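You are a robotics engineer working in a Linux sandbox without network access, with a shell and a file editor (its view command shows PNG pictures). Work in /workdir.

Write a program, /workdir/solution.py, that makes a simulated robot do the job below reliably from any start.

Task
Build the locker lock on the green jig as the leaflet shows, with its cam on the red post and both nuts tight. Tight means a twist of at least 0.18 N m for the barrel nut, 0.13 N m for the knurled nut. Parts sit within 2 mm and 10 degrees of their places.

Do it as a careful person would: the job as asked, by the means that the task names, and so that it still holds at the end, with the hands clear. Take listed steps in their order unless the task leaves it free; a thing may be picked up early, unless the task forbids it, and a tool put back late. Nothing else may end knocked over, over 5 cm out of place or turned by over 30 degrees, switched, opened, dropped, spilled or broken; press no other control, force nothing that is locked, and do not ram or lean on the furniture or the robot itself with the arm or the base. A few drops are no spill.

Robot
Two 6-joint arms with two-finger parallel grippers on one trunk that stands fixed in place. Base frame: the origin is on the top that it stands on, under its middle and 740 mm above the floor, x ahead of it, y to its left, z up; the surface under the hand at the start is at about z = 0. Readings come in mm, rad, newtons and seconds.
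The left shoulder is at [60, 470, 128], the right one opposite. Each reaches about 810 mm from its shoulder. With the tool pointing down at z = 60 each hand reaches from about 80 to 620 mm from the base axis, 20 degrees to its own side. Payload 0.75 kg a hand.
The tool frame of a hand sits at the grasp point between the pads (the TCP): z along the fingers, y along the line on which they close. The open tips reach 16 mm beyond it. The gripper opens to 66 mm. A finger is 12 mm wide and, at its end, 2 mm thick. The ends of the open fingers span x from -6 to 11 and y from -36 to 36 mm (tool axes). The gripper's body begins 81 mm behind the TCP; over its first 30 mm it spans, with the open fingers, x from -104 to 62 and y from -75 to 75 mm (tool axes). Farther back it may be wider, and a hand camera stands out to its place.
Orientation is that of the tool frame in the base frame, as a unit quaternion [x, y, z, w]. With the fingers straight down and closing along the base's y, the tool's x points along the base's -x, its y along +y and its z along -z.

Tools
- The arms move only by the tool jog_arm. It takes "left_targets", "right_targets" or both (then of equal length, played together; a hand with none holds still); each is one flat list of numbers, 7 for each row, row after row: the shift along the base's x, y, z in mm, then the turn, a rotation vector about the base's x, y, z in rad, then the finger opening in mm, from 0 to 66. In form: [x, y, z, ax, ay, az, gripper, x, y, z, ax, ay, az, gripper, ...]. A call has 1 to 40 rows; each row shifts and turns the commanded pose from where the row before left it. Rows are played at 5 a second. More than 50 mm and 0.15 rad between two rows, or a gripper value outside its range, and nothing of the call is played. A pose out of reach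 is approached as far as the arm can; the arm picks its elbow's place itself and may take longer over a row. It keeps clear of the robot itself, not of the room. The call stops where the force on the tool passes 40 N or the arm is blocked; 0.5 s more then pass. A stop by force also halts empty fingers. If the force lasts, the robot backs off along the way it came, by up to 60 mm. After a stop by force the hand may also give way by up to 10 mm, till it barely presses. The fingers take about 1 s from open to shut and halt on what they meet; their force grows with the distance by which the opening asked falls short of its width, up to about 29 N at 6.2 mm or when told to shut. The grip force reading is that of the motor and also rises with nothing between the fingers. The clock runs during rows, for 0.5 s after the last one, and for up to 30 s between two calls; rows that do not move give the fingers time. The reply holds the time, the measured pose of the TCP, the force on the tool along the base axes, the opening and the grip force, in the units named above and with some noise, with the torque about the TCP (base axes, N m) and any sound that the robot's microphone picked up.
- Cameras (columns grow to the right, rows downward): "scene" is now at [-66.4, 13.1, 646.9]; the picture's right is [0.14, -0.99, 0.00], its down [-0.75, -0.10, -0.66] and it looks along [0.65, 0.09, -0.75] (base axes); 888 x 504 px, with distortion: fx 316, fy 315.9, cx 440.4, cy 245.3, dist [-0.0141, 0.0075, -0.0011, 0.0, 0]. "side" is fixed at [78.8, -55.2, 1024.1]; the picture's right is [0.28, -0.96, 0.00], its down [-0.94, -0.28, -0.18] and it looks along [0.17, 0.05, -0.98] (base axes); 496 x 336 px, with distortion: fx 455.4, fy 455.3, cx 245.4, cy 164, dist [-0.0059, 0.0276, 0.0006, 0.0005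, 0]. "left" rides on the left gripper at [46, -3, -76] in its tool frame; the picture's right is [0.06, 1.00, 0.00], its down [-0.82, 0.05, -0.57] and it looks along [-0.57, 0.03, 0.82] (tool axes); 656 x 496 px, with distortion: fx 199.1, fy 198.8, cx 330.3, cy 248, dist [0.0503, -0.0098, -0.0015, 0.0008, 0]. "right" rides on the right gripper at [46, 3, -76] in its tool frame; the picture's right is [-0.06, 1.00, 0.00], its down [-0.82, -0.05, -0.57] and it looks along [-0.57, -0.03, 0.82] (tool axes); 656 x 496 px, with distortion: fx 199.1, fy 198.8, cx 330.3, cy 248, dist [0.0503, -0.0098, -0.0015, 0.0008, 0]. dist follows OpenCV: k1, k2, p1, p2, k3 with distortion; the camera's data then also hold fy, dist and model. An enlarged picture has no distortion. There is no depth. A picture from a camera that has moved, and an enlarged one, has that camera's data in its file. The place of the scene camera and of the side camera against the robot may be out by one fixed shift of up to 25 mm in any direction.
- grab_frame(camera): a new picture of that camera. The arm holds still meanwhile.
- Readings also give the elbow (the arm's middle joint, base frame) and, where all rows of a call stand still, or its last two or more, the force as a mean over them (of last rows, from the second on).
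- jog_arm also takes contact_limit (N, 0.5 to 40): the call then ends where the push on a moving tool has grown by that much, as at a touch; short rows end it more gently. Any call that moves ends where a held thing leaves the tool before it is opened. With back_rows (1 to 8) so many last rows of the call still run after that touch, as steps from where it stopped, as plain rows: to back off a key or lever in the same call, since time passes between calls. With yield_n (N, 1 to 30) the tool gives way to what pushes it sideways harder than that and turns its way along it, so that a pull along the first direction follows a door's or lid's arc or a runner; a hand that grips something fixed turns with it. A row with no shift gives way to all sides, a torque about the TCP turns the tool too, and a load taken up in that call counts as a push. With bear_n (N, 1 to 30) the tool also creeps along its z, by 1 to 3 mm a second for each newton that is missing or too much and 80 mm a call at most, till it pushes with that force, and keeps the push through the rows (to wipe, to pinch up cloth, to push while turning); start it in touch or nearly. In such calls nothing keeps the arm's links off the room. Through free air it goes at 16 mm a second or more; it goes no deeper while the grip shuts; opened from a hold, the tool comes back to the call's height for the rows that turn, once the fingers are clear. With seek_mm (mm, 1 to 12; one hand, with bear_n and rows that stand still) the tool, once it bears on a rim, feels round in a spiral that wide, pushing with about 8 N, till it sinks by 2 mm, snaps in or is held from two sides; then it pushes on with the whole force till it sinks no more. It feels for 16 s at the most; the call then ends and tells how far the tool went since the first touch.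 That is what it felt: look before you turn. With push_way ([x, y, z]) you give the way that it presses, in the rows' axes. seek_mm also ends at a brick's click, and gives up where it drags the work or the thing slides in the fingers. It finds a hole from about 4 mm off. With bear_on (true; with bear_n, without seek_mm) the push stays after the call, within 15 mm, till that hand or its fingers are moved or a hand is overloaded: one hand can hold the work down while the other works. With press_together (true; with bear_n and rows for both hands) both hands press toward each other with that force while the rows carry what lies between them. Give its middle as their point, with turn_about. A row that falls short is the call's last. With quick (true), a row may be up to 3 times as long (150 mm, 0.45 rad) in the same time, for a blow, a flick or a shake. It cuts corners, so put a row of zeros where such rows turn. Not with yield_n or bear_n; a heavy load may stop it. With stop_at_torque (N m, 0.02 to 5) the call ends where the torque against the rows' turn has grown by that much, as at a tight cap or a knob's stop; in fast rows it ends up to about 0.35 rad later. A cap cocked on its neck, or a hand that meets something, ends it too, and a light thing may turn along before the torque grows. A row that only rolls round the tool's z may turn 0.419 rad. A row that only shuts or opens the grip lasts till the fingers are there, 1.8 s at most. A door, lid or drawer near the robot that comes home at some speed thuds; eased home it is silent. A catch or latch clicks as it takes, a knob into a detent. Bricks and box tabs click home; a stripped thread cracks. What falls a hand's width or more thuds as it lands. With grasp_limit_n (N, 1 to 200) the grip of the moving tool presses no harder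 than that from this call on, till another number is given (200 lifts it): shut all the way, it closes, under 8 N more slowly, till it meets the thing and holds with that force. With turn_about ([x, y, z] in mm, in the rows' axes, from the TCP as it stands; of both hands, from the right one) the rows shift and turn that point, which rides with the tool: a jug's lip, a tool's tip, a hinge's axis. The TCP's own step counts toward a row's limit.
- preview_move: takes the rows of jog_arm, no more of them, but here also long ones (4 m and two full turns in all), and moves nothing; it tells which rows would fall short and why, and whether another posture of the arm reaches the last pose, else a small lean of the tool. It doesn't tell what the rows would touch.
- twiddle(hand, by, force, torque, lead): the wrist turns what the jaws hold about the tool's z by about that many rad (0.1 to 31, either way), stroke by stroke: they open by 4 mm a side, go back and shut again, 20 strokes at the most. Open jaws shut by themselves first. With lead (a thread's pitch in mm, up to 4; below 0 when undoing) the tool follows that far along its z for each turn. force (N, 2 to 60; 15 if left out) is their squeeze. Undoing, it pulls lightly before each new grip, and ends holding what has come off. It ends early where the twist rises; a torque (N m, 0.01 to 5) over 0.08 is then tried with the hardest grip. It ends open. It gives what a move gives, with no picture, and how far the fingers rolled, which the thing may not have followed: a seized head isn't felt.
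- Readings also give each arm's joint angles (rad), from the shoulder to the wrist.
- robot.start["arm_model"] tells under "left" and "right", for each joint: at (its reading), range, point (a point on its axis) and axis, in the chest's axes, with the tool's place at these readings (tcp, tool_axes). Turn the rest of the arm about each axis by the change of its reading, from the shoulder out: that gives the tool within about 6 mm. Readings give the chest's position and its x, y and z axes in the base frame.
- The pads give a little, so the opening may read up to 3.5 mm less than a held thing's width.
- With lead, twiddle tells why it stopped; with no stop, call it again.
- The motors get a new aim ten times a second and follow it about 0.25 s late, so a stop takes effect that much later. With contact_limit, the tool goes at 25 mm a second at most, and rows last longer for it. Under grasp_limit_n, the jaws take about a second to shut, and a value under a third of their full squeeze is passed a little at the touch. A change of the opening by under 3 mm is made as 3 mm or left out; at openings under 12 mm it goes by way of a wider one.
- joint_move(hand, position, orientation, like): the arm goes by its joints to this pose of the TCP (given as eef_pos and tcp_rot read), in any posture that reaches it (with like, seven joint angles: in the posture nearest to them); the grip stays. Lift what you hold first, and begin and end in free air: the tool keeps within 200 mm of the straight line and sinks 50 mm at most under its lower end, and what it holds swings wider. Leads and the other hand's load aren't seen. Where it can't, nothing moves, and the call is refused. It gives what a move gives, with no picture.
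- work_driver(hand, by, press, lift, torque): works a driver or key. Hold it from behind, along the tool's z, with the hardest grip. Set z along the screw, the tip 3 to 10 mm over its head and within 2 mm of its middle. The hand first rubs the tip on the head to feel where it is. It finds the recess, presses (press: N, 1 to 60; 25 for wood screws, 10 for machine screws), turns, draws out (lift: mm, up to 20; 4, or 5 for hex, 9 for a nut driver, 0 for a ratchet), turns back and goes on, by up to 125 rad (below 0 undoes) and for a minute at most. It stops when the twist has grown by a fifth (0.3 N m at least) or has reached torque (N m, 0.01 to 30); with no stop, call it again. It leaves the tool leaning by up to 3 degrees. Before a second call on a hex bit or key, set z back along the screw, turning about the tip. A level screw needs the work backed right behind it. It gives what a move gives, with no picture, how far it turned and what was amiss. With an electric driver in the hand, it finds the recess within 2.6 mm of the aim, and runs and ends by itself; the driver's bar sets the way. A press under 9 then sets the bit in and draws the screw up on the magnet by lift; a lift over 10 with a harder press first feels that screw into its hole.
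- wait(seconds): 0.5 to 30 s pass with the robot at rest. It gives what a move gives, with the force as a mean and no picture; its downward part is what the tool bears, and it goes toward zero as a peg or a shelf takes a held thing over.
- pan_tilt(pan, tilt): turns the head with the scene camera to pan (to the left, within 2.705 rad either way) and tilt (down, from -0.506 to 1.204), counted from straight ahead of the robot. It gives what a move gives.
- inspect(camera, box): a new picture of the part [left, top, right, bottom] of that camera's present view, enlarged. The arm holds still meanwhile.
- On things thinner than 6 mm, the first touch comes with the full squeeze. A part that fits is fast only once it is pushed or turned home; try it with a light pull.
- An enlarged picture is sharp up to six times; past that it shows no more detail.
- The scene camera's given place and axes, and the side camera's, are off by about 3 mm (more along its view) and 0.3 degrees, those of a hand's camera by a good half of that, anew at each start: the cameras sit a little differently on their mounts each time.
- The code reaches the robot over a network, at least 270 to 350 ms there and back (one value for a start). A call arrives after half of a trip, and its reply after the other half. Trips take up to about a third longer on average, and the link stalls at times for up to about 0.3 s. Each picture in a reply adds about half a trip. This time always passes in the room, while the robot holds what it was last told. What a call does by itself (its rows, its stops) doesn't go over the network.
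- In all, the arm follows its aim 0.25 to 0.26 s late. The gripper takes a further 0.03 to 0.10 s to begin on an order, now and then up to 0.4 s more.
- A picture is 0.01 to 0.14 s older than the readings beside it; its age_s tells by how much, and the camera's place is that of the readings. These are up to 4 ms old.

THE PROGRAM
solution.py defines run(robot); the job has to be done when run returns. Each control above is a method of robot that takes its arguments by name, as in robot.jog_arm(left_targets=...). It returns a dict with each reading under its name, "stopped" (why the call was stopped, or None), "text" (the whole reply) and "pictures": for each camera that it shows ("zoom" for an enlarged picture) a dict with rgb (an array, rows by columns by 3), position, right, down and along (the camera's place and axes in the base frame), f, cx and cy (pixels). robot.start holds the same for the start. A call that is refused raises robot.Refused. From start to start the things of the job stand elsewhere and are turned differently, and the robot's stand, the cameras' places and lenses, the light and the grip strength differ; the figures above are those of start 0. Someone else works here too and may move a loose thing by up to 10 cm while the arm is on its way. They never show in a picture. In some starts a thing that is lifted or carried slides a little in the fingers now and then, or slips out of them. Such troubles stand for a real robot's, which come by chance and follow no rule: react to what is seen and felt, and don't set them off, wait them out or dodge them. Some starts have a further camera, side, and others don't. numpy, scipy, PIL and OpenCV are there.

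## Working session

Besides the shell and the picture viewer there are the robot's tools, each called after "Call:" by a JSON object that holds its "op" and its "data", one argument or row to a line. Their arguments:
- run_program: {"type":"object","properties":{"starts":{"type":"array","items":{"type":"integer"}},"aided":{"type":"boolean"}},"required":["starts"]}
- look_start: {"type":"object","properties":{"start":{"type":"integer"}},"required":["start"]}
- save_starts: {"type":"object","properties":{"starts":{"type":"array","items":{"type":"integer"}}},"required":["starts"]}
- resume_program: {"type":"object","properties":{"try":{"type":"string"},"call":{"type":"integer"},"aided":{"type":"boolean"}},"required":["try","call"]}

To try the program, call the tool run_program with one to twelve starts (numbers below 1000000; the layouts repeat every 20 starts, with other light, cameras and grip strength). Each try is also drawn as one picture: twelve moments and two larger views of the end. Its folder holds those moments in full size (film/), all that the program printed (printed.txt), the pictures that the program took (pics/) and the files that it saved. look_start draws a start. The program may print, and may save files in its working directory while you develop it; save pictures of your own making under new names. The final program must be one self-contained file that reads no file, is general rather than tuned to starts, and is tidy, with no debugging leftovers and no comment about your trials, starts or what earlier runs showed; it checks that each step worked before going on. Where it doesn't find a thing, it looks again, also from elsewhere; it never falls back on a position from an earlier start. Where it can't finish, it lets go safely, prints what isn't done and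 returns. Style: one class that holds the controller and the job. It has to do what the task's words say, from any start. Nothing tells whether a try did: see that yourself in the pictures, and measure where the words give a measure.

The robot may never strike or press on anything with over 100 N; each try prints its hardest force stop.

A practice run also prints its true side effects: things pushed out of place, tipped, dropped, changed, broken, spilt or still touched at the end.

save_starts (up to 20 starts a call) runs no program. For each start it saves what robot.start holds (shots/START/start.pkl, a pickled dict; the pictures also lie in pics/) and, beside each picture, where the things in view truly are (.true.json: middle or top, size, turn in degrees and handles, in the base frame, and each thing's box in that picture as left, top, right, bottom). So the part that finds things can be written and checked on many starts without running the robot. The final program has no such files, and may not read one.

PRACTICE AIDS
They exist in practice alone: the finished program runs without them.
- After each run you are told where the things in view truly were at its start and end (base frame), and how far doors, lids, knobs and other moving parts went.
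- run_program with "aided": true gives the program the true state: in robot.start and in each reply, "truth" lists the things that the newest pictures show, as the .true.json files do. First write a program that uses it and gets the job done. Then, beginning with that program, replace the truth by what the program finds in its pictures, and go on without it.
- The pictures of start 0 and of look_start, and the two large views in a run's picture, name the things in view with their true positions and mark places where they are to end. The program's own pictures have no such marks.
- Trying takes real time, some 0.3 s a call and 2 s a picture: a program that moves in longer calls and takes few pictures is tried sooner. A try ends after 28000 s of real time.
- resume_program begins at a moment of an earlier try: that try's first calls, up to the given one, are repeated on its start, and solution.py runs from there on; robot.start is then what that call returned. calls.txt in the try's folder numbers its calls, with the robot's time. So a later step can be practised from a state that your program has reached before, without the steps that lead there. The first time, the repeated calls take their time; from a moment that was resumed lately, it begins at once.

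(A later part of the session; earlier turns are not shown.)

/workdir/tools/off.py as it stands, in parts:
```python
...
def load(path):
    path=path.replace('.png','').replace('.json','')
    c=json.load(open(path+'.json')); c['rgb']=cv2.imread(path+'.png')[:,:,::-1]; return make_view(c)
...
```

Call:
{"op": "run_program", "data": {
  "starts": [13,14,15,17,18,19,2,4,7,3,5,12],
  "aided": true
}}

```text
start 13: the program ran to its end; ended at 3812 s after 2790 calls; force stops 0; side effects: none; picture: runs/025_start13/film.png
truly, at the start (base frame, mm): locker plug middle [238.0, 9.0, 25.0], turned -129.0 degrees; threaded barrel middle [337.0, 0.0, 9.0], turned 132.0 degrees; door plate middle [159.0, 202.0, 21.0], turned -96.0 degrees; large washer middle [55.0, -187.0, 20.0], turned -66.0 degrees; drive washer middle [77.0, -237.0, 20.0], turned -66.0 degrees; locking cam middle [116.0, -280.0, 21.0], turned -66.0 degrees; barrel nut middle [262.0, -250.0, 4.0], turned -153.0 degrees; knurled nut middle [296.0, 150.0, 5.0], turned -179.0 degrees; leaflet middle [486.0, 24.0, 133.0], turned -89.0 degrees; locker parts board middle [186.0, 199.0, 10.0], turned -96.0 degrees; washer board middle [101.0, -227.0, 10.0], turned -66.0 degrees; sealed carton middle [570.0, -460.0, 33.0], turned -86.0 degrees
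truly, at the end (base frame, mm): locker plug middle [215.0, -10.0, 46.0], turned -93.0 degrees; threaded barrel middle [215.0, -10.0, 40.0], turned 82.0 degrees; door plate middle [215.0, -10.0, 35.0], turned -90.0 degrees; large washer middle [215.0, -10.0, 38.0], turned -119.0 degrees; drive washer middle [215.0, -10.0, 50.0], turned 174.0 degrees; locking cam middle [238.0, -11.0, 52.0], turned -93.0 degrees; barrel nut middle [215.0, -10.0, 42.0], turned 37.0 degrees; knurled nut middle [215.0, -10.0, 58.0], turned -116.0 degrees; sealed carton middle [570.0, 424.0, 98.0], turned -99.0 degrees; sealed carton middle [570.0, -460.0, 33.0], turned -86.0 degrees; sealed carton middle [570.0, 430.0, 33.0], turned -94.0 degrees; locker parts board middle [186.0, 199.0, 10.0], turned -96.0 degrees; washer board middle [100.0, -226.0, 10.0], turned -66.0 degrees; sealed carton middle [570.0, -775.0, 33.0], turned -94.0 degrees
Setback: STRESS plug.
Setback: STRESS barrel.
Setback: STRESS large washer.
Setback: STRESS barrel nut.
Setback: STRESS drive washer.
Setback: STRESS cam.
Setback: STRESS knurled nut.
Setback: the knurled nut does not get tight.
Setback: the knurled nut does not get tight.
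Setback: the left arm did not get there: stopped in row 1 (left hand): the held thing left the tool; the commanded pose is now the measured one.
Setback: the knurled nut does not get tight.
The lock is built.

start 14: the program ran to its end; ended at 2838 s after 1349 calls; force stops 1, the hardest at 44 N; side effects: none; picture: runs/025_start14/film.png
truly, at the start (base frame, mm): locker plug middle [350.0, 53.0, 17.0], turned 92.0 degrees; threaded barrel middle [292.0, 95.0, 9.0], turned 48.0 degrees; door plate middle [208.0, 224.0, 21.0], turned -75.0 degrees; large washer middle [220.0, -178.0, 20.0], turned -96.0 degrees; drive washer middle [214.0, -233.0, 20.0], turned -96.0 degrees; locking cam middle [228.0, -289.0, 21.0], turned -96.0 degrees; barrel nut middle [122.0, -258.0, 4.0], turned 52.0 degrees; knurled nut middle [237.0, -31.0, 13.0], turned 170.0 degrees; washer board middle [240.0, -235.0, 10.0], turned -96.0 degrees; leaflet middle [493.0, -76.0, 133.0], turned -94.0 degrees; locker parts board middle [235.0, 231.0, 10.0], turned -75.0 degrees; sealed carton middle [570.0, -460.0, 33.0], turned -86.0 degrees
truly, at the end (base frame, mm): locker plug middle [80.0, -125.0, 17.0], turned 89.0 degrees; threaded barrel middle [80.0, -125.0, 12.0], turned 104.0 degrees; door plate middle [80.0, -125.0, 7.0], turned -75.0 degrees; large washer middle [79.0, -125.0, 10.0], turned -74.0 degrees; drive washer middle [214.0, -233.0, 20.0], turned -96.0 degrees; locking cam middle [228.0, -289.0, 21.0], turned -96.0 degrees; barrel nut middle [122.0, -258.0, 4.0], turned 52.0 degrees; knurled nut middle [150.0, -76.0, 5.0], turned -161.0 degrees; sealed carton middle [570.0, 424.0, 98.0], turned -99.0 degrees; sealed carton middle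 [570.0, -460.0, 33.0], turned -86.0 degrees; sealed carton middle [570.0, 430.0, 33.0], turned -94.0 degrees; washer board middle [240.0, -235.0, 10.0], turned -96.0 degrees; locker parts board middle [235.0, 231.0, 10.0], turned -75.0 degrees; sealed carton middle [570.0, -775.0, 33.0], turned -94.0 degrees; leaflet middle [493.0, -76.0, 133.0], turned -94.0 degrees
Setback: STRESS knurled nut.
Setback: STRESS door plate.
Setback: STRESS large washer.
Setback: the right arm did not get there: stopped in row 6 (right hand): the force on the tool passed its limit at 44 N (the readings are from after the stop); the commanded pose is now the measured one.
Setback: the plug is not where it was.
Setback: the plug is nowhere to be seen.
Setback: the plug is not where it was.
Setback: the plug is nowhere to be seen.
Setback: the plug is nowhere to be seen.
Setback: the plug is nowhere to be seen.
Setback: the plug is nowhere to be seen.
Setback: the plug is nowhere to be seen.
Setback: the plug is nowhere to be seen.
Setback: the plug is nowhere to be seen.
Setback: the plug is not where it was.
Setback: the plug is nowhere to be seen.
Not fitted: plug, barrel, door plate, large washer, barrel nut, drive washer, cam, knurled nut.

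start 15: the program ran to its end; ended at 910 s after 549 calls; force stops 13, the hardest at 49 N; side effects: none; picture: runs/025_start15/film.png
truly, at the start (base frame, mm): locker plug middle [276.0, 92.0, 17.0], turned 145.0 degrees; threaded barrel middle [251.0, 40.0, 9.0], turned 86.0 degrees; door plate middle [167.0, 245.0, 21.0], turned -59.0 degrees; large washer middle [177.0, -97.0, 20.0], turned -108.0 degrees; drive washer middle [160.0, -149.0, 20.0], turned -108.0 degrees; locking cam middle [161.0, -207.0, 21.0], turned -108.0 degrees; barrel nut middle [91.0, -341.0, 4.0], turned -174.0 degrees; knurled nut middle [151.0, 129.0, 5.0], turned -11.0 degrees; leaflet middle [443.0, 158.0, 133.0], turned -89.0 degrees; washer board middle [185.0, -157.0, 10.0], turned -108.0 degrees; locker parts board middle [190.0, 259.0, 10.0], turned -59.0 degrees; sealed carton middle [520.0, -410.0, 33.0], turned -86.0 degrees
truly, at the end (base frame, mm): locker plug middle [49.0, -139.0, 17.0], turned 108.0 degrees; threaded barrel middle [49.0, -139.0, 12.0], turned 107.0 degrees; door plate middle [49.0, -139.0, 7.0], turned -72.0 degrees; large washer middle [187.0, 61.0, 9.0], turned -122.0 degrees; drive washer middle [160.0, -149.0, 20.0], turned -108.0 degrees; locking cam middle [161.0, -207.0, 21.0], turned -108.0 degrees; barrel nut middle [91.0, -341.0, 4.0], turned -174.0 degrees; knurled nut middle [151.0, 129.0, 5.0], turned -11.0 degrees; sealed carton middle [520.0, 474.0, 98.0], turned -99.0 degrees; sealed carton middle [520.0, 480.0, 33.0], turned -94.0 degrees; sealed carton middle [520.0, -410.0, 33.0], turned -86.0 degrees; locker parts board middle [190.0, 259.0, 10.0], turned -59.0 degrees; leaflet middle [443.0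, 158.0, 133.0], turned -89.0 degrees; sealed carton middle [520.0, -725.0, 33.0], turned -94.0 degrees; washer board middle [185.0, -157.0, 10.0], turned -108.0 degrees
 arm did not get there: stopped in row 6 (right hand): the force on the tool passed its limit at 48 N (the readings are from after the stop); the commanded pose is now the measured one.
Setback: the right arm did not get there: stopped in row 6 (right hand): the force on the tool passed its limit at 46 N (the readings are from after the stop); the commanded pose is now the measured one.
Setback: the right arm did not get there: stopped in row 6 (right hand): the force on the tool passed its limit at 47 N (the readings are from after the stop); the commanded pose is now the measured one.
Setback: the right arm did not get there: stopped in row 6 (right hand): the force on the tool passed its limit at 49 N (the readings are from after the stop); the commanded pose is now the measured one.
Setback: the right arm did not get there: stopped in row 6 (right hand): the force on the tool passed its limit at 47 N (the readings are from after the stop); the commanded pose is now the measured one.
Setback: the right arm did not get there: stopped in row 6 (right hand): the force on the tool passed its limit at 49 N (the readings are from after the stop); the commanded pose is now the measured one.
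Setback: the right arm did not get there: stopped in row 6 (right hand): the force on the tool passed its limit at 48 N (the readings are from after the stop); the commanded pose is now the measured one.
Setback: the right arm did not get there: stopped in row 6 (right hand): the force on the tool passed its limit at 48 N (the readings are from after the stop); the commanded pose is now the measured one.
Setback: the right arm did not get there: stopped in row 6 (right hand): the force on the tool passed its limit at 48 N (the readings are from after the stop); the commanded pose is now the measured one.
Setback: the right arm did not get there: stopped in row 6 (right hand): the force on the tool passed its limit at 47 N (the readings are from after the stop); the commanded pose is now the measured one.
Setback: the right arm did not get there: stopped in row 6 (right hand): the force on the tool passed its limit at 46 N (the readings are from after the stop); the commanded pose is now the measured one.
Setback: the right arm did not get there: stopped in row 6 (right hand): the force on the tool passed its limit at 46 N (the readings are from after the stop); the commanded pose is now the measured one.
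Not fitted: large washer, barrel nut, drive washer, cam, knurled nut.

start 17: the program ran to its end; ended at 2659 s after 1134 calls; force stops 0; side effects: none; picture: runs/025_start17/film.png
truly, at the start (base frame, mm): locker plug middle [117.0, 144.0, 17.0], turned -47.0 degrees; threaded barrel middle [388.0, 263.0, 14.0], turned 162.0 degrees; door plate middle [299.0, 233.0, 21.0], turned -77.0 degrees; large washer middle [275.0, -163.0, 20.0], turned -64.0 degrees; drive washer middle [299.0, -212.0, 20.0], turned -64.0 degrees; locking cam middle [341.0, -253.0, 21.0], turned -64.0 degrees; barrel nut middle [401.0, 85.0, 4.0], turned -77.0 degrees; knurled nut middle [179.0, 65.0, 5.0], turned 109.0 degrees; washer board middle [323.0, -200.0, 10.0], turned -64.0 degrees; leaflet middle [551.0, 96.0, 133.0], turned -86.0 degrees; locker parts board middle [327.0, 239.0, 10.0], turned -77.0 degrees
truly, at the end (base frame, mm): locker plug middle [265.0, 40.0, 45.0], turned -90.0 degrees; threaded barrel middle [388.0, 263.0, 14.0], turned 162.0 degrees; door plate middle [299.0, 233.0, 21.0], turned -77.0 degrees; large washer middle [275.0, -163.0, 20.0], turned -64.0 degrees; drive washer middle [299.0, -212.0, 20.0], turned -64.0 degrees; locking cam middle [341.0, -253.0, 21.0], turned -64.0 degrees; barrel nut middle [401.0, 85.0, 4.0], turned -77.0 degrees; knurled nut middle [179.0, 65.0, 5.0], turned 109.0 degrees; sealed carton middle [620.0, 474.0, 98.0], turned -99.0 degrees; locker parts board middle [327.0, 239.0, 10.0], turned -77.0 degrees; sealed carton middle [620.0, 480.0, 33.0], turned -94.0 degrees; washer board middle [323.0, -200.0, 10.0], turned -64.0 degrees; sealed carton middle [620.0, -410.0, 33.0],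 turned -86.0 degrees; sealed carton middle [620.0, -725.0, 33.0], turned -94.0 degrees; leaflet middle [551.0, 96.0, 133.0], turned -86.0 degrees
Setback: the barrel is not where it was.
Setback: the barrel is not where it was.
Setback: the barrel is nowhere to be seen.
Setback: the barrel is not where it was.
Setback: the barrel is not where it was.
Setback: the barrel is nowhere to be seen.
Setback: the barrel is nowhere to be seen.
Setback: the barrel is nowhere to be seen.
Setback: the barrel is nowhere to be seen.
Setback: the barrel is nowhere to be seen.
Setback: the barrel is nowhere to be seen.
Setback: the barrel is nowhere to be seen.
Not fitted: barrel, door plate, large washer, barrel nut, drive washer, cam, knurled nut.

start 18: the program ran to its end; ended at 2885 s after 1534 calls; force stops 0; side effects: none; picture: runs/025_start18/film.png
truly, at the start (base frame, mm): locker plug middle [225.0, 116.0, 8.0], turned -97.0 degrees; threaded barrel middle [421.0, -28.0, 9.0], turned -17.0 degrees; door plate middle [138.0, 226.0, 21.0], turned -110.0 degrees; large washer middle [222.0, -77.0, 20.0], turned -93.0 degrees; drive washer middle [219.0, -132.0, 20.0], turned -93.0 degrees; locking cam middle [235.0, -188.0, 21.0], turned -93.0 degrees; barrel nut middle [316.0, -290.0, 4.0], turned -135.0 degrees; knurled nut middle [339.0, -61.0, 5.0], turned 173.0 degrees; washer board middle [245.0, -133.0, 10.0], turned -93.0 degrees; locker parts board middle [164.0, 216.0, 10.0], turned -110.0 degrees; leaflet middle [573.0, 13.0, 133.0], turned -91.0 degrees; sealed carton middle [620.0, -410.0, 33.0], turned -86.0 degrees
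truly, at the end (base frame, mm): locker plug middle [265.0, 40.0, 45.0], turned 90.0 degrees; threaded barrel middle [264.0, 40.0, 40.0], turned -99.0 degrees; door plate middle [265.0, 40.0, 35.0], turned 90.0 degrees; large washer middle [265.0, 39.0, 38.0], turned -160.0 degrees; drive washer middle [283.0, 59.0, 9.0], turned 42.0 degrees; locking cam middle [235.0, -188.0, 21.0], turned -93.0 degrees; barrel nut middle [264.0, 40.0, 42.0], turned 37.0 degrees; knurled nut middle [339.0, -61.0, 5.0], turned 173.0 degrees; sealed carton middle [620.0, 474.0, 98.0], turned -99.0 degrees; sealed carton middle [620.0, 480.0, 33.0], turned -94.0 degrees; sealed carton middle [620.0, -410.0, 33.0], turned -86.0 degrees; locker parts board middle [164.0, 216.0, 10.0], turned -110.0 degrees; washer board middle [245.0, -133.0, 10.0], turned -93.0 degrees; sealed carton middle [620.0, -725.0, 33.0], turned -94.0 degrees
Setback: STRESS door plate.
Setback: STRESS drive washer.
Setback: the drive washer is nowhere to be seen.
Setback: the drive washer is nowhere to be seen.
Setback: the drive washer is nowhere to be seen.
Setback: the drive washer is not where it was.
Setback: the drive washer is nowhere to be seen.
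Setback: the drive washer is nowhere to be seen.
Setback: the drive washer is nowhere to be seen.
Setback: the drive washer is nowhere to be seen.
Setback: the drive washer is nowhere to be seen.
Setback: the drive washer is nowhere to be seen.
Setback: the drive washer is nowhere to be seen.
Not fitted: drive washer, cam, knurled nut.

start 19: the program ran to its end; ended at 1375 s after 773 calls; force stops 0; side effects: none; picture: runs/025_start19/film.png
truly, at the start (base frame, mm): locker plug middle [213.0, 232.0, 27.0], turned 167.0 degrees; threaded barrel middle [407.0, 145.0, 9.0], turned 55.0 degrees; door plate middle [126.0, 171.0, 21.0], turned -104.0 degrees; large washer middle [313.0, -136.0, 20.0], turned -110.0 degrees; drive washer middle [294.0, -188.0, 20.0], turned -110.0 degrees; locking cam middle [293.0, -246.0, 21.0], turned -110.0 degrees; barrel nut middle [200.0, -210.0, 4.0], turned -24.0 degrees; knurled nut middle [121.0, -2.0, 5.0], turned -138.0 degrees; washer board middle [319.0, -196.0, 10.0], turned -110.0 degrees; locker parts board middle [153.0, 164.0, 10.0], turned -104.0 degrees; leaflet middle [553.0, -51.0, 133.0], turned -86.0 degrees
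truly, at the end (base frame, mm): locker plug middle [265.0, 40.0, 46.0], turned -94.0 degrees; threaded barrel middle [265.0, 40.0, 40.0], turned 81.0 degrees; door plate middle [265.0, 40.0, 35.0], turned -90.0 degrees; large washer middle [265.0, 40.0, 38.0], turned -109.0 degrees; drive washer middle [265.0, 40.0, 50.0], turned -94.0 degrees; locking cam middle [288.0, 40.0, 52.0], turned -91.0 degrees; barrel nut middle [265.0, 40.0, 42.0], turned -143.0 degrees; knurled nut middle [265.0, 40.0, 58.0], turned 24.0 degrees; sealed carton middle [620.0, 474.0, 98.0], turned -99.0 degrees; sealed carton middle [620.0, 480.0, 33.0], turned -94.0 degrees; sealed carton middle [620.0, -410.0, 33.0], turned -86.0 degrees; washer board middle [319.0, -196.0, 10.0], turned -110.0 degrees; locker parts board middle [153.0, 164.0, 10.0], turned -104.0 degrees; sealed carton middle [620.0, -725.0, 33.0], turned -94.0 degrees
Setback: STRESS plug.
Setback: the barrel is not where it was.
Setback: STRESS door plate.
Setback: STRESS barrel nut.
Setback: STRESS cam.
Setback: STRESS knurled nut.
The lock is built.

start 2: the program ran to its end; ended at 1165 s after 686 calls; force stops 0; side effects: none; picture: runs/025_start2/film.png
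truly, at the start (base frame, mm): locker plug middle [274.0, 178.0, 27.0], turned -89.0 degrees; threaded barrel middle [333.0, 132.0, 9.0], turned -1.0 degrees; door plate middle [190.0, 248.0, 21.0], turned -88.0 degrees; large washer middle [297.0, -84.0, 20.0], turned -83.0 degrees; drive washer middle [304.0, -139.0, 20.0], turned -83.0 degrees; locking cam middle [329.0, -191.0, 21.0], turned -83.0 degrees; barrel nut middle [161.0, -293.0, 4.0], turned -121.0 degrees; knurled nut middle [143.0, 10.0, 5.0], turned -113.0 degrees; washer board middle [329.0, -136.0, 10.0], turned -83.0 degrees; leaflet middle [515.0, -16.0, 133.0], turned -88.0 degrees; locker parts board middle [218.0, 249.0, 10.0], turned -88.0 degrees
truly, at the end (base frame, mm): locker plug middle [265.0, 40.0, 46.0], turned -92.0 degrees; threaded barrel middle [265.0, 40.0, 40.0], turned 81.0 degrees; door plate middle [265.0, 40.0, 35.0], turned -90.0 degrees; large washer middle [265.0, 40.0, 38.0], turned -83.0 degrees; drive washer middle [265.0, 40.0, 50.0], turned -93.0 degrees; locking cam middle [288.0, 40.0, 52.0], turned -90.0 degrees; barrel nut middle [265.0, 40.0, 42.0], turned 99.0 degrees; knurled nut middle [265.0, 40.0, 58.0], turned 16.0 degrees; sealed carton middle [620.0, 474.0, 98.0], turned -99.0 degrees; sealed carton middle [620.0, 480.0, 33.0], turned -94.0 degrees; locker parts board middle [218.0, 249.0, 10.0], turned -88.0 degrees; sealed carton middle [620.0, -410.0, 33.0], turned -86.0 degrees; washer board middle [329.0, -136.0, 10.0], turned -83.0 degrees; sealed carton middle [620.0, -725.0, 33.0], turned -94.0 degrees
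Setback: the barrel is not where it was.
Setback: STRESS barrel.
Setback: STRESS barrel nut.
Setback: STRESS drive washer.
Setback: STRESS knurled nut.
The lock is built.

start 4: the program ran to its end; ended at 2948 s after 1377 calls; force stops 0; side effects: none; picture: runs/025_start4/film.png
truly, at the start (base frame, mm): locker plug middle [16.0, 181.0, 17.0], turned 164.0 degrees; threaded barrel middle [80.0, 347.0, 15.0], turned -20.0 degrees; door plate middle [91.0, 253.0, 21.0], turned -93.0 degrees; large washer middle [110.0, -120.0, 20.0], turned -90.0 degrees; drive washer middle [110.0, -175.0, 20.0], turned -90.0 degrees; locking cam middle [128.0, -230.0, 21.0], turned -90.0 degrees; barrel nut middle [188.0, -49.0, 4.0], turned -29.0 degrees; knurled nut middle [-18.0, -135.0, 5.0], turned -27.0 degrees; sealed carton middle [470.0, -410.0, 33.0], turned -86.0 degrees; sealed carton middle [470.0, -725.0, 33.0], turned -94.0 degrees; sealed carton middle [470.0, 474.0, 98.0], turned -99.0 degrees; leaflet middle [353.0, 105.0, 133.0], turned -94.0 degrees; locker parts board middle [119.0, 251.0, 10.0], turned -93.0 degrees; sealed carton middle [470.0, 480.0, 33.0], turned -94.0 degrees; washer board middle [136.0, -175.0, 10.0], turned -90.0 degrees
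truly, at the end (base frame, mm): locker plug middle [115.0, 40.0, 45.0], turned 90.0 degrees; threaded barrel middle [307.0, 475.0, 12.0], turned 109.0 degrees; door plate middle [91.0, 252.0, 21.0], turned -93.0 degrees; large washer middle [110.0, -120.0, 20.0], turned -90.0 degrees; drive washer middle [110.0, -175.0, 20.0], turned -90.0 degrees; locking cam middle [128.0, -230.0, 21.0], turned -90.0 degrees; barrel nut middle [188.0, -49.0, 4.0], turned -29.0 degrees; knurled nut middle [-18.0, -135.0, 5.0], turned -27.0 degrees; sealed carton middle [470.0, 474.0, 98.0], turned -99.0 degrees; sealed carton middle [470.0, 480.0, 33.0], turned -94.0 degrees; sealed carton middle [470.0, -410.0, 33.0], turned -86.0 degrees; sealed carton middle [470.0, -725.0, 33.0], turned -94.0 degrees; locker parts board middle [119.0, 251.0, 10.0], turned -93.0 degrees; leaflet middle [353.0, 105.0, 133.0], turned -94.0 degrees; washer board middle [136.0, -175.0, 10.0], turned -90.0 degrees
Setback: STRESS plug.
Setback: STRESS barrel.
Setback: the barrel is not where it was.
Setback: the barrel is nowhere to be seen.
Setback: the barrel is not where it was.
Setback: the barrel is not where it was.
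Setback: the barrel is nowhere to be seen.
Setback: the barrel is nowhere to be seen.
Setback: the barrel is nowhere to be seen.
Setback: the barrel is nowhere to be seen.
Setback: the barrel is nowhere to be seen.
Setback: the barrel is nowhere to be seen.
Setback: the barrel is nowhere to be seen.
Not fitted: barrel, door plate, large washer, barrel nut, drive washer, cam, knurled nut.

start 7: the program ran to its end; ended at 1435 s after 715 calls; force stops 1, the hardest at 40 N; side effects: none; picture: runs/025_start7/film.png
truly, at the start (base frame, mm): locker plug middle [217.0, 144.0, 27.0], turned 126.0 degrees; threaded barrel middle [296.0, -91.0, 9.0], turned 38.0 degrees; door plate middle [180.0, 196.0, 21.0], turned -117.0 degrees; large washer middle [87.0, -186.0, 20.0], turned -64.0 degrees; drive washer middle [111.0, -235.0, 20.0], turned -64.0 degrees; locking cam middle [152.0, -277.0, 21.0], turned -64.0 degrees; barrel nut middle [314.0, -174.0, 4.0], turned -57.0 degrees; knurled nut middle [343.0, -294.0, 5.0], turned -36.0 degrees; leaflet middle [508.0, -19.0, 133.0], turned -87.0 degrees; locker parts board middle [205.0, 183.0, 10.0], turned -117.0 degrees; washer board middle [135.0, -224.0, 10.0], turned -64.0 degrees; sealed carton middle [570.0, -460.0, 33.0], turned -86.0 degrees; sealed carton middle [570.0, 424.0, 98.0], turned -99.0 degrees
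truly, at the end (base frame, mm): locker plug middle [215.0, -10.0, 46.0], turned 87.0 degrees; threaded barrel middle [216.0, -10.0, 40.0], turned -99.0 degrees; door plate middle [215.0, -10.0, 35.0], turned -90.0 degrees; large washer middle [216.0, -10.0, 38.0], turned -65.0 degrees; drive washer middle [215.0, -10.0, 50.0], turned -94.0 degrees; locking cam middle [238.0, -10.0, 52.0], turned -91.0 degrees; barrel nut middle [216.0, -10.0, 42.0], turned 101.0 degrees; knurled nut middle [215.0, -10.0, 58.0], turned 126.0 degrees; sealed carton middle [570.0, 424.0, 98.0], turned -99.0 degrees; sealed carton middle [570.0, -460.0, 33.0], turned -86.0 degrees; sealed carton middle [570.0, 430.0, 33.0], turned -94.0 degrees; locker parts board middle [205.0, 183.0, 10.0], turned -117.0 degrees; washer board middle [138.0, -232.0, 10.0], turned -64.0 degrees; sealed carton middle [570.0, -775.0, 33.0], turned -94.0 degrees
Setback: STRESS barrel.
Setback: the barrel does not come into the open.
Setback: the right arm did not get there: stopped in row 3 (right hand): the force on the tool passed its limit at 40 N (the readings are from after the stop); the commanded pose is now the measured one.
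Setback: the barrel is not where it was.
Setback: STRESS door plate.
Setback: STRESS cam.
Setback: the right arm did not get there: stopped in row 7 (right hand): the held thing left the tool; the commanded pose is now the measured one.
The lock is built.

start 3: the program ran to its end; ended at 1416 s after 743 calls; force stops 0; side effects: none; picture: runs/025_start3/film.png
truly, at the start (base frame, mm): locker plug middle [249.0, 88.0, 8.0], turned 179.0 degrees; threaded barrel middle [420.0, 270.0, 9.0], turned -11.0 degrees; door plate middle [180.0, 202.0, 21.0], turned -87.0 degrees; large washer middle [273.0, -172.0, 20.0], turned -111.0 degrees; drive washer middle [253.0, -224.0, 20.0], turned -111.0 degrees; locking cam middle [251.0, -282.0, 21.0], turned -111.0 degrees; barrel nut middle [353.0, -48.0, 4.0], turned 154.0 degrees; knurled nut middle [271.0, 33.0, 15.0], turned 148.0 degrees; washer board middle [277.0, -233.0, 10.0], turned -111.0 degrees; leaflet middle [517.0, -72.0, 133.0], turned -94.0 degrees; locker parts board middle [208.0, 203.0, 10.0], turned -87.0 degrees; sealed carton middle [570.0, 424.0, 98.0], turned -99.0 degrees; sealed carton middle [570.0, -460.0, 33.0], turned -86.0 degrees
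truly, at the end (base frame, mm): locker plug middle [215.0, -10.0, 46.0], turned -93.0 degrees; threaded barrel middle [215.0, -10.0, 40.0], turned 81.0 degrees; door plate middle [215.0, -10.0, 35.0], turned -90.0 degrees; large washer middle [215.0, -9.0, 38.0], turned -120.0 degrees; drive washer middle [215.0, -10.0, 50.0], turned -95.0 degrees; locking cam middle [238.0, -10.0, 52.0], turned -90.0 degrees; barrel nut middle [215.0, -10.0, 42.0], turned -83.0 degrees; knurled nut middle [215.0, -10.0, 58.0], turned -117.0 degrees; sealed carton middle [570.0, 424.0, 98.0], turned -99.0 degrees; sealed carton middle [570.0, -460.0, 33.0], turned -86.0 degrees; sealed carton middle [570.0, 430.0, 33.0], turned -94.0 degrees; washer board middle [277.0, -233.0, 10.0], turned -111.0 degrees; locker parts board middle [208.0, 203.0, 10.0], turned -87.0 degrees; sealed carton middle [570.0, -775.0, 33.0], turned -94.0 degrees; leaflet middle [517.0, -72.0, 133.0], turned -94.0 degrees
Setback: STRESS plug.
Setback: STRESS barrel.
Setback: STRESS door plate.
Setback: the left arm did not get there: stopped in row 9 (left hand): the held thing left the tool; the commanded pose is now the measured one.
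Setback: STRESS knurled nut.
The lock is built.

start 5: the program ran to its end; ended at 1071 s after 482 calls; force stops 0; side effects: none; picture: runs/025_start5/film.png
truly, at the start (base frame, mm): locker plug middle [214.0, 135.0, 27.0], turned 72.0 degrees; threaded barrel middle [190.0, 356.0, 9.0], turned -141.0 degrees; door plate middle [151.0, 161.0, 21.0], turned -90.0 degrees; large washer middle [179.0, -179.0, 20.0], turned -93.0 degrees; drive washer middle [176.0, -234.0, 20.0], turned -93.0 degrees; locking cam middle [191.0, -290.0, 21.0], turned -93.0 degrees; barrel nut middle [247.0, -115.0, 4.0], turned 87.0 degrees; knurled nut middle [-9.0, -120.0, 5.0], turned -150.0 degrees; leaflet middle [430.0, 77.0, 133.0], turned -101.0 degrees; washer board middle [202.0, -236.0, 10.0], turned -93.0 degrees; locker parts board middle [179.0, 161.0, 10.0], turned -90.0 degrees; sealed carton middle [520.0, -460.0, 33.0], turned -86.0 degrees; sealed carton middle [520.0, 424.0, 98.0], turned -99.0 degrees
truly, at the end (base frame, mm): locker plug middle [165.0, -10.0, 45.0], turned -90.0 degrees; threaded barrel middle [212.0, 35.0, 20.0], turned -74.0 degrees; door plate middle [151.0, 161.0, 21.0], turned -90.0 degrees; large washer middle [179.0, -179.0, 20.0], turned -93.0 degrees; drive washer middle [176.0, -234.0, 20.0], turned -93.0 degrees; locking cam middle [191.0, -290.0, 21.0], turned -93.0 degrees; barrel nut middle [247.0, -115.0, 4.0], turned 87.0 degrees; knurled nut middle [-9.0, -120.0, 5.0], turned -150.0 degrees; locker parts board middle [179.0, 161.0, 10.0], turned -90.0 degrees; sealed carton middle [520.0, -460.0, 33.0], turned -86.0 degrees; washer board middle [202.0, -236.0, 10.0], turned -93.0 degrees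; leaflet middle [430.0, 77.0, 133.0], turned -101.0 degrees; sealed carton middle [520.0, -775.0, 33.0], turned -94.0 degrees
Setback: STRESS plug.
Setback: the plug is not where it was.
Setback: STRESS barrel.
Setback: the barrel is not where it was.
Setback: the left arm did not get there: out of reach.
Setback: the left arm did not get there: out of reach.
Setback: the left arm did not get there: out of reach.
Setback: the left arm did not get there: out of reach.
Setback: the left arm did not get there: out of reach.
Setback: the left arm did not get there: out of reach.
Setback: the left arm did not get there: out of reach.
Setback: the left arm did not get there: out of reach.
Setback: the left arm did not get there: out of reach.
Setback: the left arm did not get there: out of reach.
Setback: the left arm did not get there: out of reach.
Setback: the left arm did not get there: out of reach.
Setback: the left arm did not get there: out of reach.
Setback: the left arm did not get there: out of reach.
Setback: the left arm did not get there: out of reach.
Setback: the left arm did not get there: out of reach.
Not fitted: barrel, door plate, large washer, barrel nut, drive washer, cam, knurled nut.

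start 12: the program ran to its end; ended at 848 s after 657 calls; force stops 14, the hardest at 52 N; side effects: none; picture: runs/025_start12/film.png
truly, at the start (base frame, mm): locker plug middle [227.0, 200.0, 17.0], turned 42.0 degrees; threaded barrel middle [166.0, 340.0, 14.0], turned -13.0 degrees; door plate middle [72.0, 281.0, 21.0], turned -119.0 degrees; large washer middle [99.0, -83.0, 20.0], turned -97.0 degrees; drive washer middle [93.0, -138.0, 20.0], turned -97.0 degrees; locking cam middle [105.0, -195.0, 21.0], turned -97.0 degrees; barrel nut middle [-5.0, -166.0, 4.0], turned -57.0 degrees; knurled nut middle [72.0, -334.0, 5.0], turned -86.0 degrees; sealed carton middle [470.0, -410.0, 33.0], turned -86.0 degrees; sealed carton middle [470.0, 474.0, 98.0], turned -99.0 degrees; sealed carton middle [470.0, 480.0, 33.0], turned -94.0 degrees; sealed carton middle [470.0, -725.0, 33.0], turned -94.0 degrees; leaflet middle [403.0, 55.0, 133.0], turned -93.0 degrees; locker parts board middle [97.0, 268.0, 10.0], turned -119.0 degrees
truly, at the end (base frame, mm): locker plug middle [214.0, 199.0, 17.0], turned -61.0 degrees; threaded barrel middle [214.0, 198.0, 12.0], turned 120.0 degrees; door plate middle [214.0, 198.0, 7.0], turned -60.0 degrees; large washer middle [99.0, -83.0, 20.0], turned -97.0 degrees; drive washer middle [93.0, -138.0, 20.0], turned -97.0 degrees; locking cam middle [105.0, -195.0, 21.0], turned -97.0 degrees; barrel nut middle [-5.0, -166.0, 4.0], turned -57.0 degrees; knurled nut middle [72.0, -334.0, 5.0], turned -86.0 degrees; locker parts board middle [97.0, 268.0, 10.0], turned -119.0 degrees; sealed carton middle [470.0, -410.0, 33.0], turned -86.0 degrees; leaflet middle [403.0, 55.0,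 133.0], turned -93.0 degrees; sealed carton middle [470.0, -725.0, 33.0], turned -94.0 degrees; washer board middle [119.0, -141.0, 10.0], turned -97.0 degrees; sealed carton middle [470.0, 474.0, 98.0], turned -99.0 degrees; sealed carton middle [470.0, 480.0, 33.0], turned -94.0 degrees
k: the left arm did not get there: stopped in row 6 (left hand): the force on the tool passed its limit at 49 N (the readings are from after the stop); the commanded pose is now the measured one.
Setback: the left arm did not get there: stopped in row 6 (left hand): the force on the tool passed its limit at 46 N (the readings are from after the stop); the commanded pose is now the measured one.
Setback: the left arm did not get there: stopped in row 6 (left hand): the force on the tool passed its limit at 47 N (the readings are from after the stop); the commanded pose is now the measured one.
Setback: the left arm did not get there: stopped in row 6 (left hand): the force on the tool passed its limit at 47 N (the readings are from after the stop); the commanded pose is now the measured one.
Setback: the left arm did not get there: stopped in row 6 (left hand): the force on the tool passed its limit at 52 N (the readings are from after the stop); the commanded pose is now the measured one.
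Setback: the left arm did not get there: stopped in row 6 (left hand): the force on the tool passed its limit at 46 N (the readings are from after the stop); the commanded pose is now the measured one.
Setback: the left arm did not get there: stopped in row 6 (left hand): the force on the tool passed its limit at 47 N (the readings are from after the stop); the commanded pose is now the measured one.
Setback: the left arm did not get there: stopped in row 6 (left hand): the force on the tool passed its limit at 45 N (the readings are from after the stop); the commanded pose is now the measured one.
Setback: the left arm did not get there: stopped in row 6 (left hand): the force on the tool passed its limit at 50 N (the readings are from after the stop); the commanded pose is now the measured one.
Setback: the left arm did not get there: stopped in row 6 (left hand): the force on the tool passed its limit at 43 N (the readings are from after the stop); the commanded pose is now the measured one.
Setback: the left arm did not get there: stopped in row 6 (left hand): the force on the tool passed its limit at 47 N (the readings are from after the stop); the commanded pose is now the measured one.
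Setback: the left arm did not get there: stopped in row 6 (left hand): the force on the tool passed its limit at 45 N (the readings are from after the stop); the commanded pose is now the measured one.
Not fitted: door plate, large washer, barrel nut, drive washer, cam, knurled nut.
```

```bash
cd /workdir; for s in 12 15 14; do echo == $s; grep -n -E "TROUBLE|DUMP [a-su-z]|STRESS DROP" runs/025_start$s/debug.txt | head -12 | cut -c1-150; done
```

```text
== 12
78:[69] DUMP plug clock 75.60
99:[89] STRESS DROP plug [-1.4  -0.07 55.12] yaw -0.3 lean [ 0.2 -0.8]
100:[91] TROUBLE STRESS plug
497:[498] DUMP barrel clock 612.10
565:[567] DUMP door_plate clock 690.30
589:[589] STRESS DROP door plate [-0.08  0.73 53.87] yaw -179.8 lean [0.  0.1]
590:[591] TROUBLE STRESS door plate
597:[595] TROUBLE the left arm did not get there: stopped in row 6 (left hand): the force on the tool passed its limit at 46 N (the readings are from 
604:[599] TROUBLE the left arm did not get there: stopped in row 6 (left hand): the force on the tool passed its limit at 49 N (the readings are from 
611:[603] TROUBLE the left arm did not get there: stopped in row 6 (left hand): the force on the tool passed its limit at 49 N (the readings are from 
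618:[607] TROUBLE the left arm did not get there: stopped in row 6 (left hand): the force on the tool passed its limit at 46 N (the readings are from 
625:[611] TROUBLE the left arm did not get there: stopped in row 6 (left hand): the force on the tool passed its limit at 47 N (the readings are from 
== 15
83:[61] DUMP plug clock 77.60
98:[73] STRESS DROP plug [110.27  51.36  38.78] yaw 145.1 lean [-0.2  0.4]
99:[75] TROUBLE STRESS plug
173:[137] DUMP barrel clock 261.80
193:[152] STRESS DROP barrel [-0.7   0.19 67.64] yaw 0.2 lean [0.1 0.1]
194:[154] TROUBLE STRESS barrel
305:[257] TROUBLE the left arm did not get there: stopped in row 5 (left hand): the held thing left the tool; the commanded pose is now the measured o
416:[358] DUMP door_plate clock 678.10
462:[397] DUMP large_washer clock 732.30
483:[413] STRESS DROP large washer [-0.5   0.64 63.15] yaw -0.1 lean [0.  0.2]
484:[415] TROUBLE STRESS large washer
491:[424] TROUBLE the right arm did not get there: stopped in row 6 (right hand): the force on the tool passed its limit at 43 N (the readings are fro
== 14
126:[94] STRESS DROP knurled nut [-114.58 -101.2    95.01] yaw 38.8 lean [-0.4 -1. ]
127:[96] TROUBLE STRESS knurled nut
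161:[122] DUMP plug clock 201.50
202:[157] DUMP barrel clock 297.40
246:[194] DUMP door_plate clock 349.80
261:[204] STRESS DROP door plate [-34.64 -16.11  74.63] yaw 0.1 lean [0.4 0.2]
262:[206] TROUBLE STRESS door plate
357:[294] DUMP large_washer clock 555.40
380:[312] STRESS DROP large washer [-0.59 -0.97 53.87] yaw -0.2 lean [0.2 0.1]
381:[314] TROUBLE STRESS large washer
388:[323] TROUBLE the right arm did not get there: stopped in row 6 (right hand): the force on the tool passed its limit at 44 N (the readings are fro
406:[343] DUMP door_plate clock 639.60
```

```bash
cd /workdir && tools/g 025_start12 589 600 a; tools/g 025_start12 630 660 | head -20; echo; tools/g 025_start14 312 345 a; python - <<'EOF'
import pickle
for r,a,b in (('025_start12',588,597),('025_start14',311,324)):
    L=pickle.load(open(f'/workdir/runs/{r}/log.pkl','rb'))
    h='left' if '12' in r else 'right'
    for j in range(a,b):
        if h+'_eef_pos' in L[j][2]: print(j,L[j][0],L[j][2][h+'_eef_pos'],L[j][2][h+'_grip_width'],L[j][1].get(h+'_targets',[0])[-1])
EOF
```

```text
[589] STRESS DROP door plate [-0.08 0.7 53.8] yaw -179.8 lean [0. 0.1]
[591] TROUBLE STRESS door plate
[591] DUMP t591 clock 725.00
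[592] glide 6 [0.08 -0.1 -2.0 0.6 0.0 0.1] [0. -1. 3. 1. 3. -0.]
[593] setdown 1.94 [96.4 158.7 16.0] yaw -60.0 lean [-0.3 0.5] part [94.7 161.5 3.0] yaw -150.0 lean [-0.6 -0.4]
[593] travel left 1 0.00 16.69
[594] glide 7 [-1.83 0.7 -1.2 0.1 -0.2 0.0] [-0. -1. 2. 2. 4. -1.]
[595] SAID stopped in row 6 (left hand): the force on the tool passed its limit at 46 N (the readings are from after the stop); the commanded pose is now the measured one
[595] TROUBLE the left arm did not get there: stopped in row 6 (left hand): the force on the tool passed its limit at 46 N (the readings are from after the stop); the commanded pose is now t
[595] DUMP t595 clock 733.50
[596] glide 6 [-0.54 0.5 -1.9 0.1 -0.1 0.0] [-1. -1. 1. 2. 4. -2.]
[597] setdown 0.51 [96.4 158.7 16.0] yaw -60.0 lean [-0.3 0.5] part [94.7 161.5 3.0] yaw -150.0 lean [-0.6 -0.4]
[597] travel left 1 0.00 34.78
[598] glide 1 [-0.69 1.3 -3. 0.5 0.1 -0.0] [-1. -2. 1. 2. 5. -2.]
[599] SAID stopped in row 6 (left hand): the force on the tool passed its limit at 49 N (the readings are from after the stop); the commanded pose is now the measured one
[599] TROUBLE the left arm did not get there: stopped in row 6 (left hand): the force on the tool passed its limit at 49 N (the readings are from after the stop); the commanded pose is now t
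[599] DUMP t599 clock 740.60
[600] glide 6 [-0.89 2.4 -1.9 0.3 0.1 0.0] [-1. -2. 1. 3. 5. -2.]
[631] SAID stopped in row 6 (left hand): the force on the tool passed its limit at 45 N (the readings are from after the stop); the commanded pose is now the measured one
[631] TROUBLE the left arm did not get there: stopped in row 6 (left hand): the force on the tool passed its limit at 45 N (the readings are from after the stop); the commanded pose is now t
[631] DUMP t631 clock 797.20
[633] setdown 0.51 [96.4 158.7 16.0] yaw -60.0 lean [-0.3 0.5] part [94.7 161.5 3.0] yaw -150.0 lean [-0.6 -0.4]
[635] SAID stopped in row 6 (left hand): the force on the tool passed its limit at 50 N (the readings are from after the stop); the commanded pose is now the measured one
[635] TROUBLE the left arm did not get there: stopped in row 6 (left hand): the force on the tool passed its limit at 50 N (the readings are from after the stop); the commanded pose is now t
[635] DUMP t635 clock 804.40
[637] setdown 0.51 [96.4 158.7 16.0] yaw -60.0 lean [-0.3 0.5] part [94.7 161.5 3.0] yaw -150.0 lean [-0.6 -0.4]
[639] SAID stopped in row 6 (left hand): the force on the tool passed its limit at 43 N (the readings are from after the stop); the commanded pose is now the measured one
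[639] TROUBLE the left arm did not get there: stopped in row 6 (left hand): the force on the tool passed its limit at 43 N (the readings are from after the stop); the commanded pose is now t
[639] DUMP t639 clock 811.50
[641] setdown 0.51 [96.4 158.7 16.0] yaw -60.0 lean [-0.3 0.5] part [94.7 161.5 3.0] yaw -150.0 lean [-0.6 -0.4]
[643] SAID stopped in row 6 (left hand): the force on the tool passed its limit at 47 N (the readings are from after the stop); the commanded pose is now the measured one
[643] TROUBLE the left arm did not get there: stopped in row 6 (left hand): the force on the tool passed its limit at 47 N (the readings are from after the stop); the commanded pose is now t
[643] DUMP t643 clock 818.50
[645] setdown 0.52 [96.4 158.7 16.0] yaw -60.0 lean [-0.3 0.5] part [94.7 161.5 3.0] yaw -150.0 lean [-0.6 -0.4]
[647] SAID stopped in row 6 (left hand): the force on the tool passed its limit at 45 N (the readings are from after the stop); the commanded pose is now the measured one
[647] TROUBLE the left arm did not get there: stopped in row 6 (left hand): the force on the tool passed its limit at 45 N (the readings are from after the stop); the commanded pose is now t
[647] DUMP t647 clock 825.70
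[649] setdown 0.51 [96.4 158.7 16.0] yaw -60.0 lean [-0.3 0.5] part [94.7 161.5 3.0] yaw -150.0 lean [-0.6 -0.4]

[312] STRESS DROP large washer [-0.59 -0.9 53.8] yaw -0.2 lean [0.2 0.1]
[314] TROUBLE STRESS large washer
[314] DUMP t314 clock 590.40
[315] glide 6 [0.47 0.2 -3.3 -0.3 0.0 0.0] [-1. -1. 1. -1. 3. -0.]
[320] setdown 1.98 [-136.7 -116.9 16.0] yaw 90.0 lean [0. 1.6] part [-136.8 -118.4 3.9] yaw 30.4 lean [0. -0.]
[321] travel right 1 0.00 20.11
[322] glide 7 [1.76 1.0 -0.7 -0.0 -0.3 0.1] [-1. -1. 1. 0. 3. -0.]
[323] SAID stopped in row 6 (right hand): the force on the tool passed its limit at 44 N (the readings are from after the stop); the commanded pose is now the measured one
[323] TROUBLE the right arm did not get there: stopped in row 6 (right hand): the force on the tool passed its limit at 44 N (the readings are from after the stop); the commanded pose is now
[323] DUMP t323 clock 601.00
[324] glide 6 [0.27 -2.6 -1.6 -0.3 -0.0 -0.0] [-1. -1. 0. 0. 3. -0.]
[329] setdown 0.51 [-136.7 -116.9 16.0] yaw 90.0 lean [0. 1.6] part [-136.8 -118.4 3.9] yaw 30.4 lean [0. -0.]
[330] travel right 1 0.00 42.00
[331] glide 1 [0.1 -0.1 -0.96 -0.2 0.2 -0.1] [-0. -1. 1. -0. 3. 0.]
[332] glide 4 [1.33 4.3 14.4 1.4 -0.1 0.1] [-0. -1. 1. -0. 2. 0.]
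[333] sink [3. 6. 0. 0. 19. 0.] [1.59 1.8 21.4 0.5 -0.2 0.1] 5.40
[334] sink [4. 9. 0. 0. 6. 0.] [1.51 1.7 21.4 0.3 -0.2 0.1] 8.00
[336] glide 2 [0. 1.86 2.3 0.0 -0.0 0.0] [-0. -1. 2. 0. 1. 0.]
[337] again large washer 0.53 [-135.3 -116.1 17.7] yaw 2.5 lean [-17.6 -10.] [-0.1 0.5 -6.5 14.1 -14.8 -27.8]
[338] glide 4 [0.24 0.1 0.8 0.2 -0.0 -0.1] [-0. -0. 2. 0. 2. 0.]
[339] travel right 1 0.00 17.56
[340] glide 14 [-0.14 0.7 -0.1 -0.0 0.3 -0.0] [-0. -1. 2. -0. 1. 0.]
[341] search lock door plate 0.26 0.2 [-5.2 0.2 42.0] yaw 12.0 lean [-0. 0.] off [125.1 115.4 36.3] tilt 0/0 yaw 12/-75.0 WRONG
[341] travel right 1 0.00 13.50
[342] glide 11 [1.03 -2.8 -1.4 -0.4 -0.1 0.1] [0. -1. 2. 0. 1. 1.]
[343] search lock door plate 0.28 0.3 [-2.4 -5.5 41.7] yaw -0.1 lean [0. 0.] off [127.9 109.6 36.] tilt 0/0 yaw -0/-75.0 WRONG
[343] DUMP door_plate clock 639.60
[343] travel right 1 0.00 13.86
[344] glide 11 [0.41 1.4 5.6 0.6 -0.0 -0.2] [0. 0. 2. -0. 1. 0.]
[345] search lock door plate 0.27 0.2 [-5.4 0.3 42.9] yaw 11.7 lean [-0. 0.] off [124.9 115.5 37.2] tilt 0/0 yaw 12/-75.0 WRONG
[345] travel right 1 0.00 13.50
588 jog_arm [116.4, 39.8, 80.7] 43.2 0.0
589 jog_arm [116.8, 40.7, 69.9] 48.1 48.2
590 jog_arm [116.6, 41.5, 68.3] 6.7 0.0
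591 joint_move [116.4, 41.4, 68.3] 6.7 0
592 jog_arm [116.3, 41.4, 108.2] 6.7 0.0
593 joint_move [115.9, 40.9, 108.5] 6.7 0
594 jog_arm [211.3, 201.2, 58.8] 6.7 0.0
595 jog_arm [213.1, 196.4, 37.7] 7.0 0.0
596 jog_arm [212.2, 197.0, 77.7] 6.7 0.0
311 jog_arm [208.9, 0.7, 77.6] 30.7 0.0
312 jog_arm [208.4, 0.3, 66.8] 35.7 35.7
313 jog_arm [208.3, 0.2, 66.3] 9.2 0.0
314 joint_move [208.3, -0.0, 66.4] 9.2 0
315 jog_arm [208.6, 0.3, 105.0] 9.2 0.0
316 joint_move [208.5, 0.1, 105.4] 9.2 0
322 jog_arm [69.6, -115.9, 57.8] 9.2 0.0
323 jog_arm [68.5, -113.5, 37.3] 6.9 0.0
```

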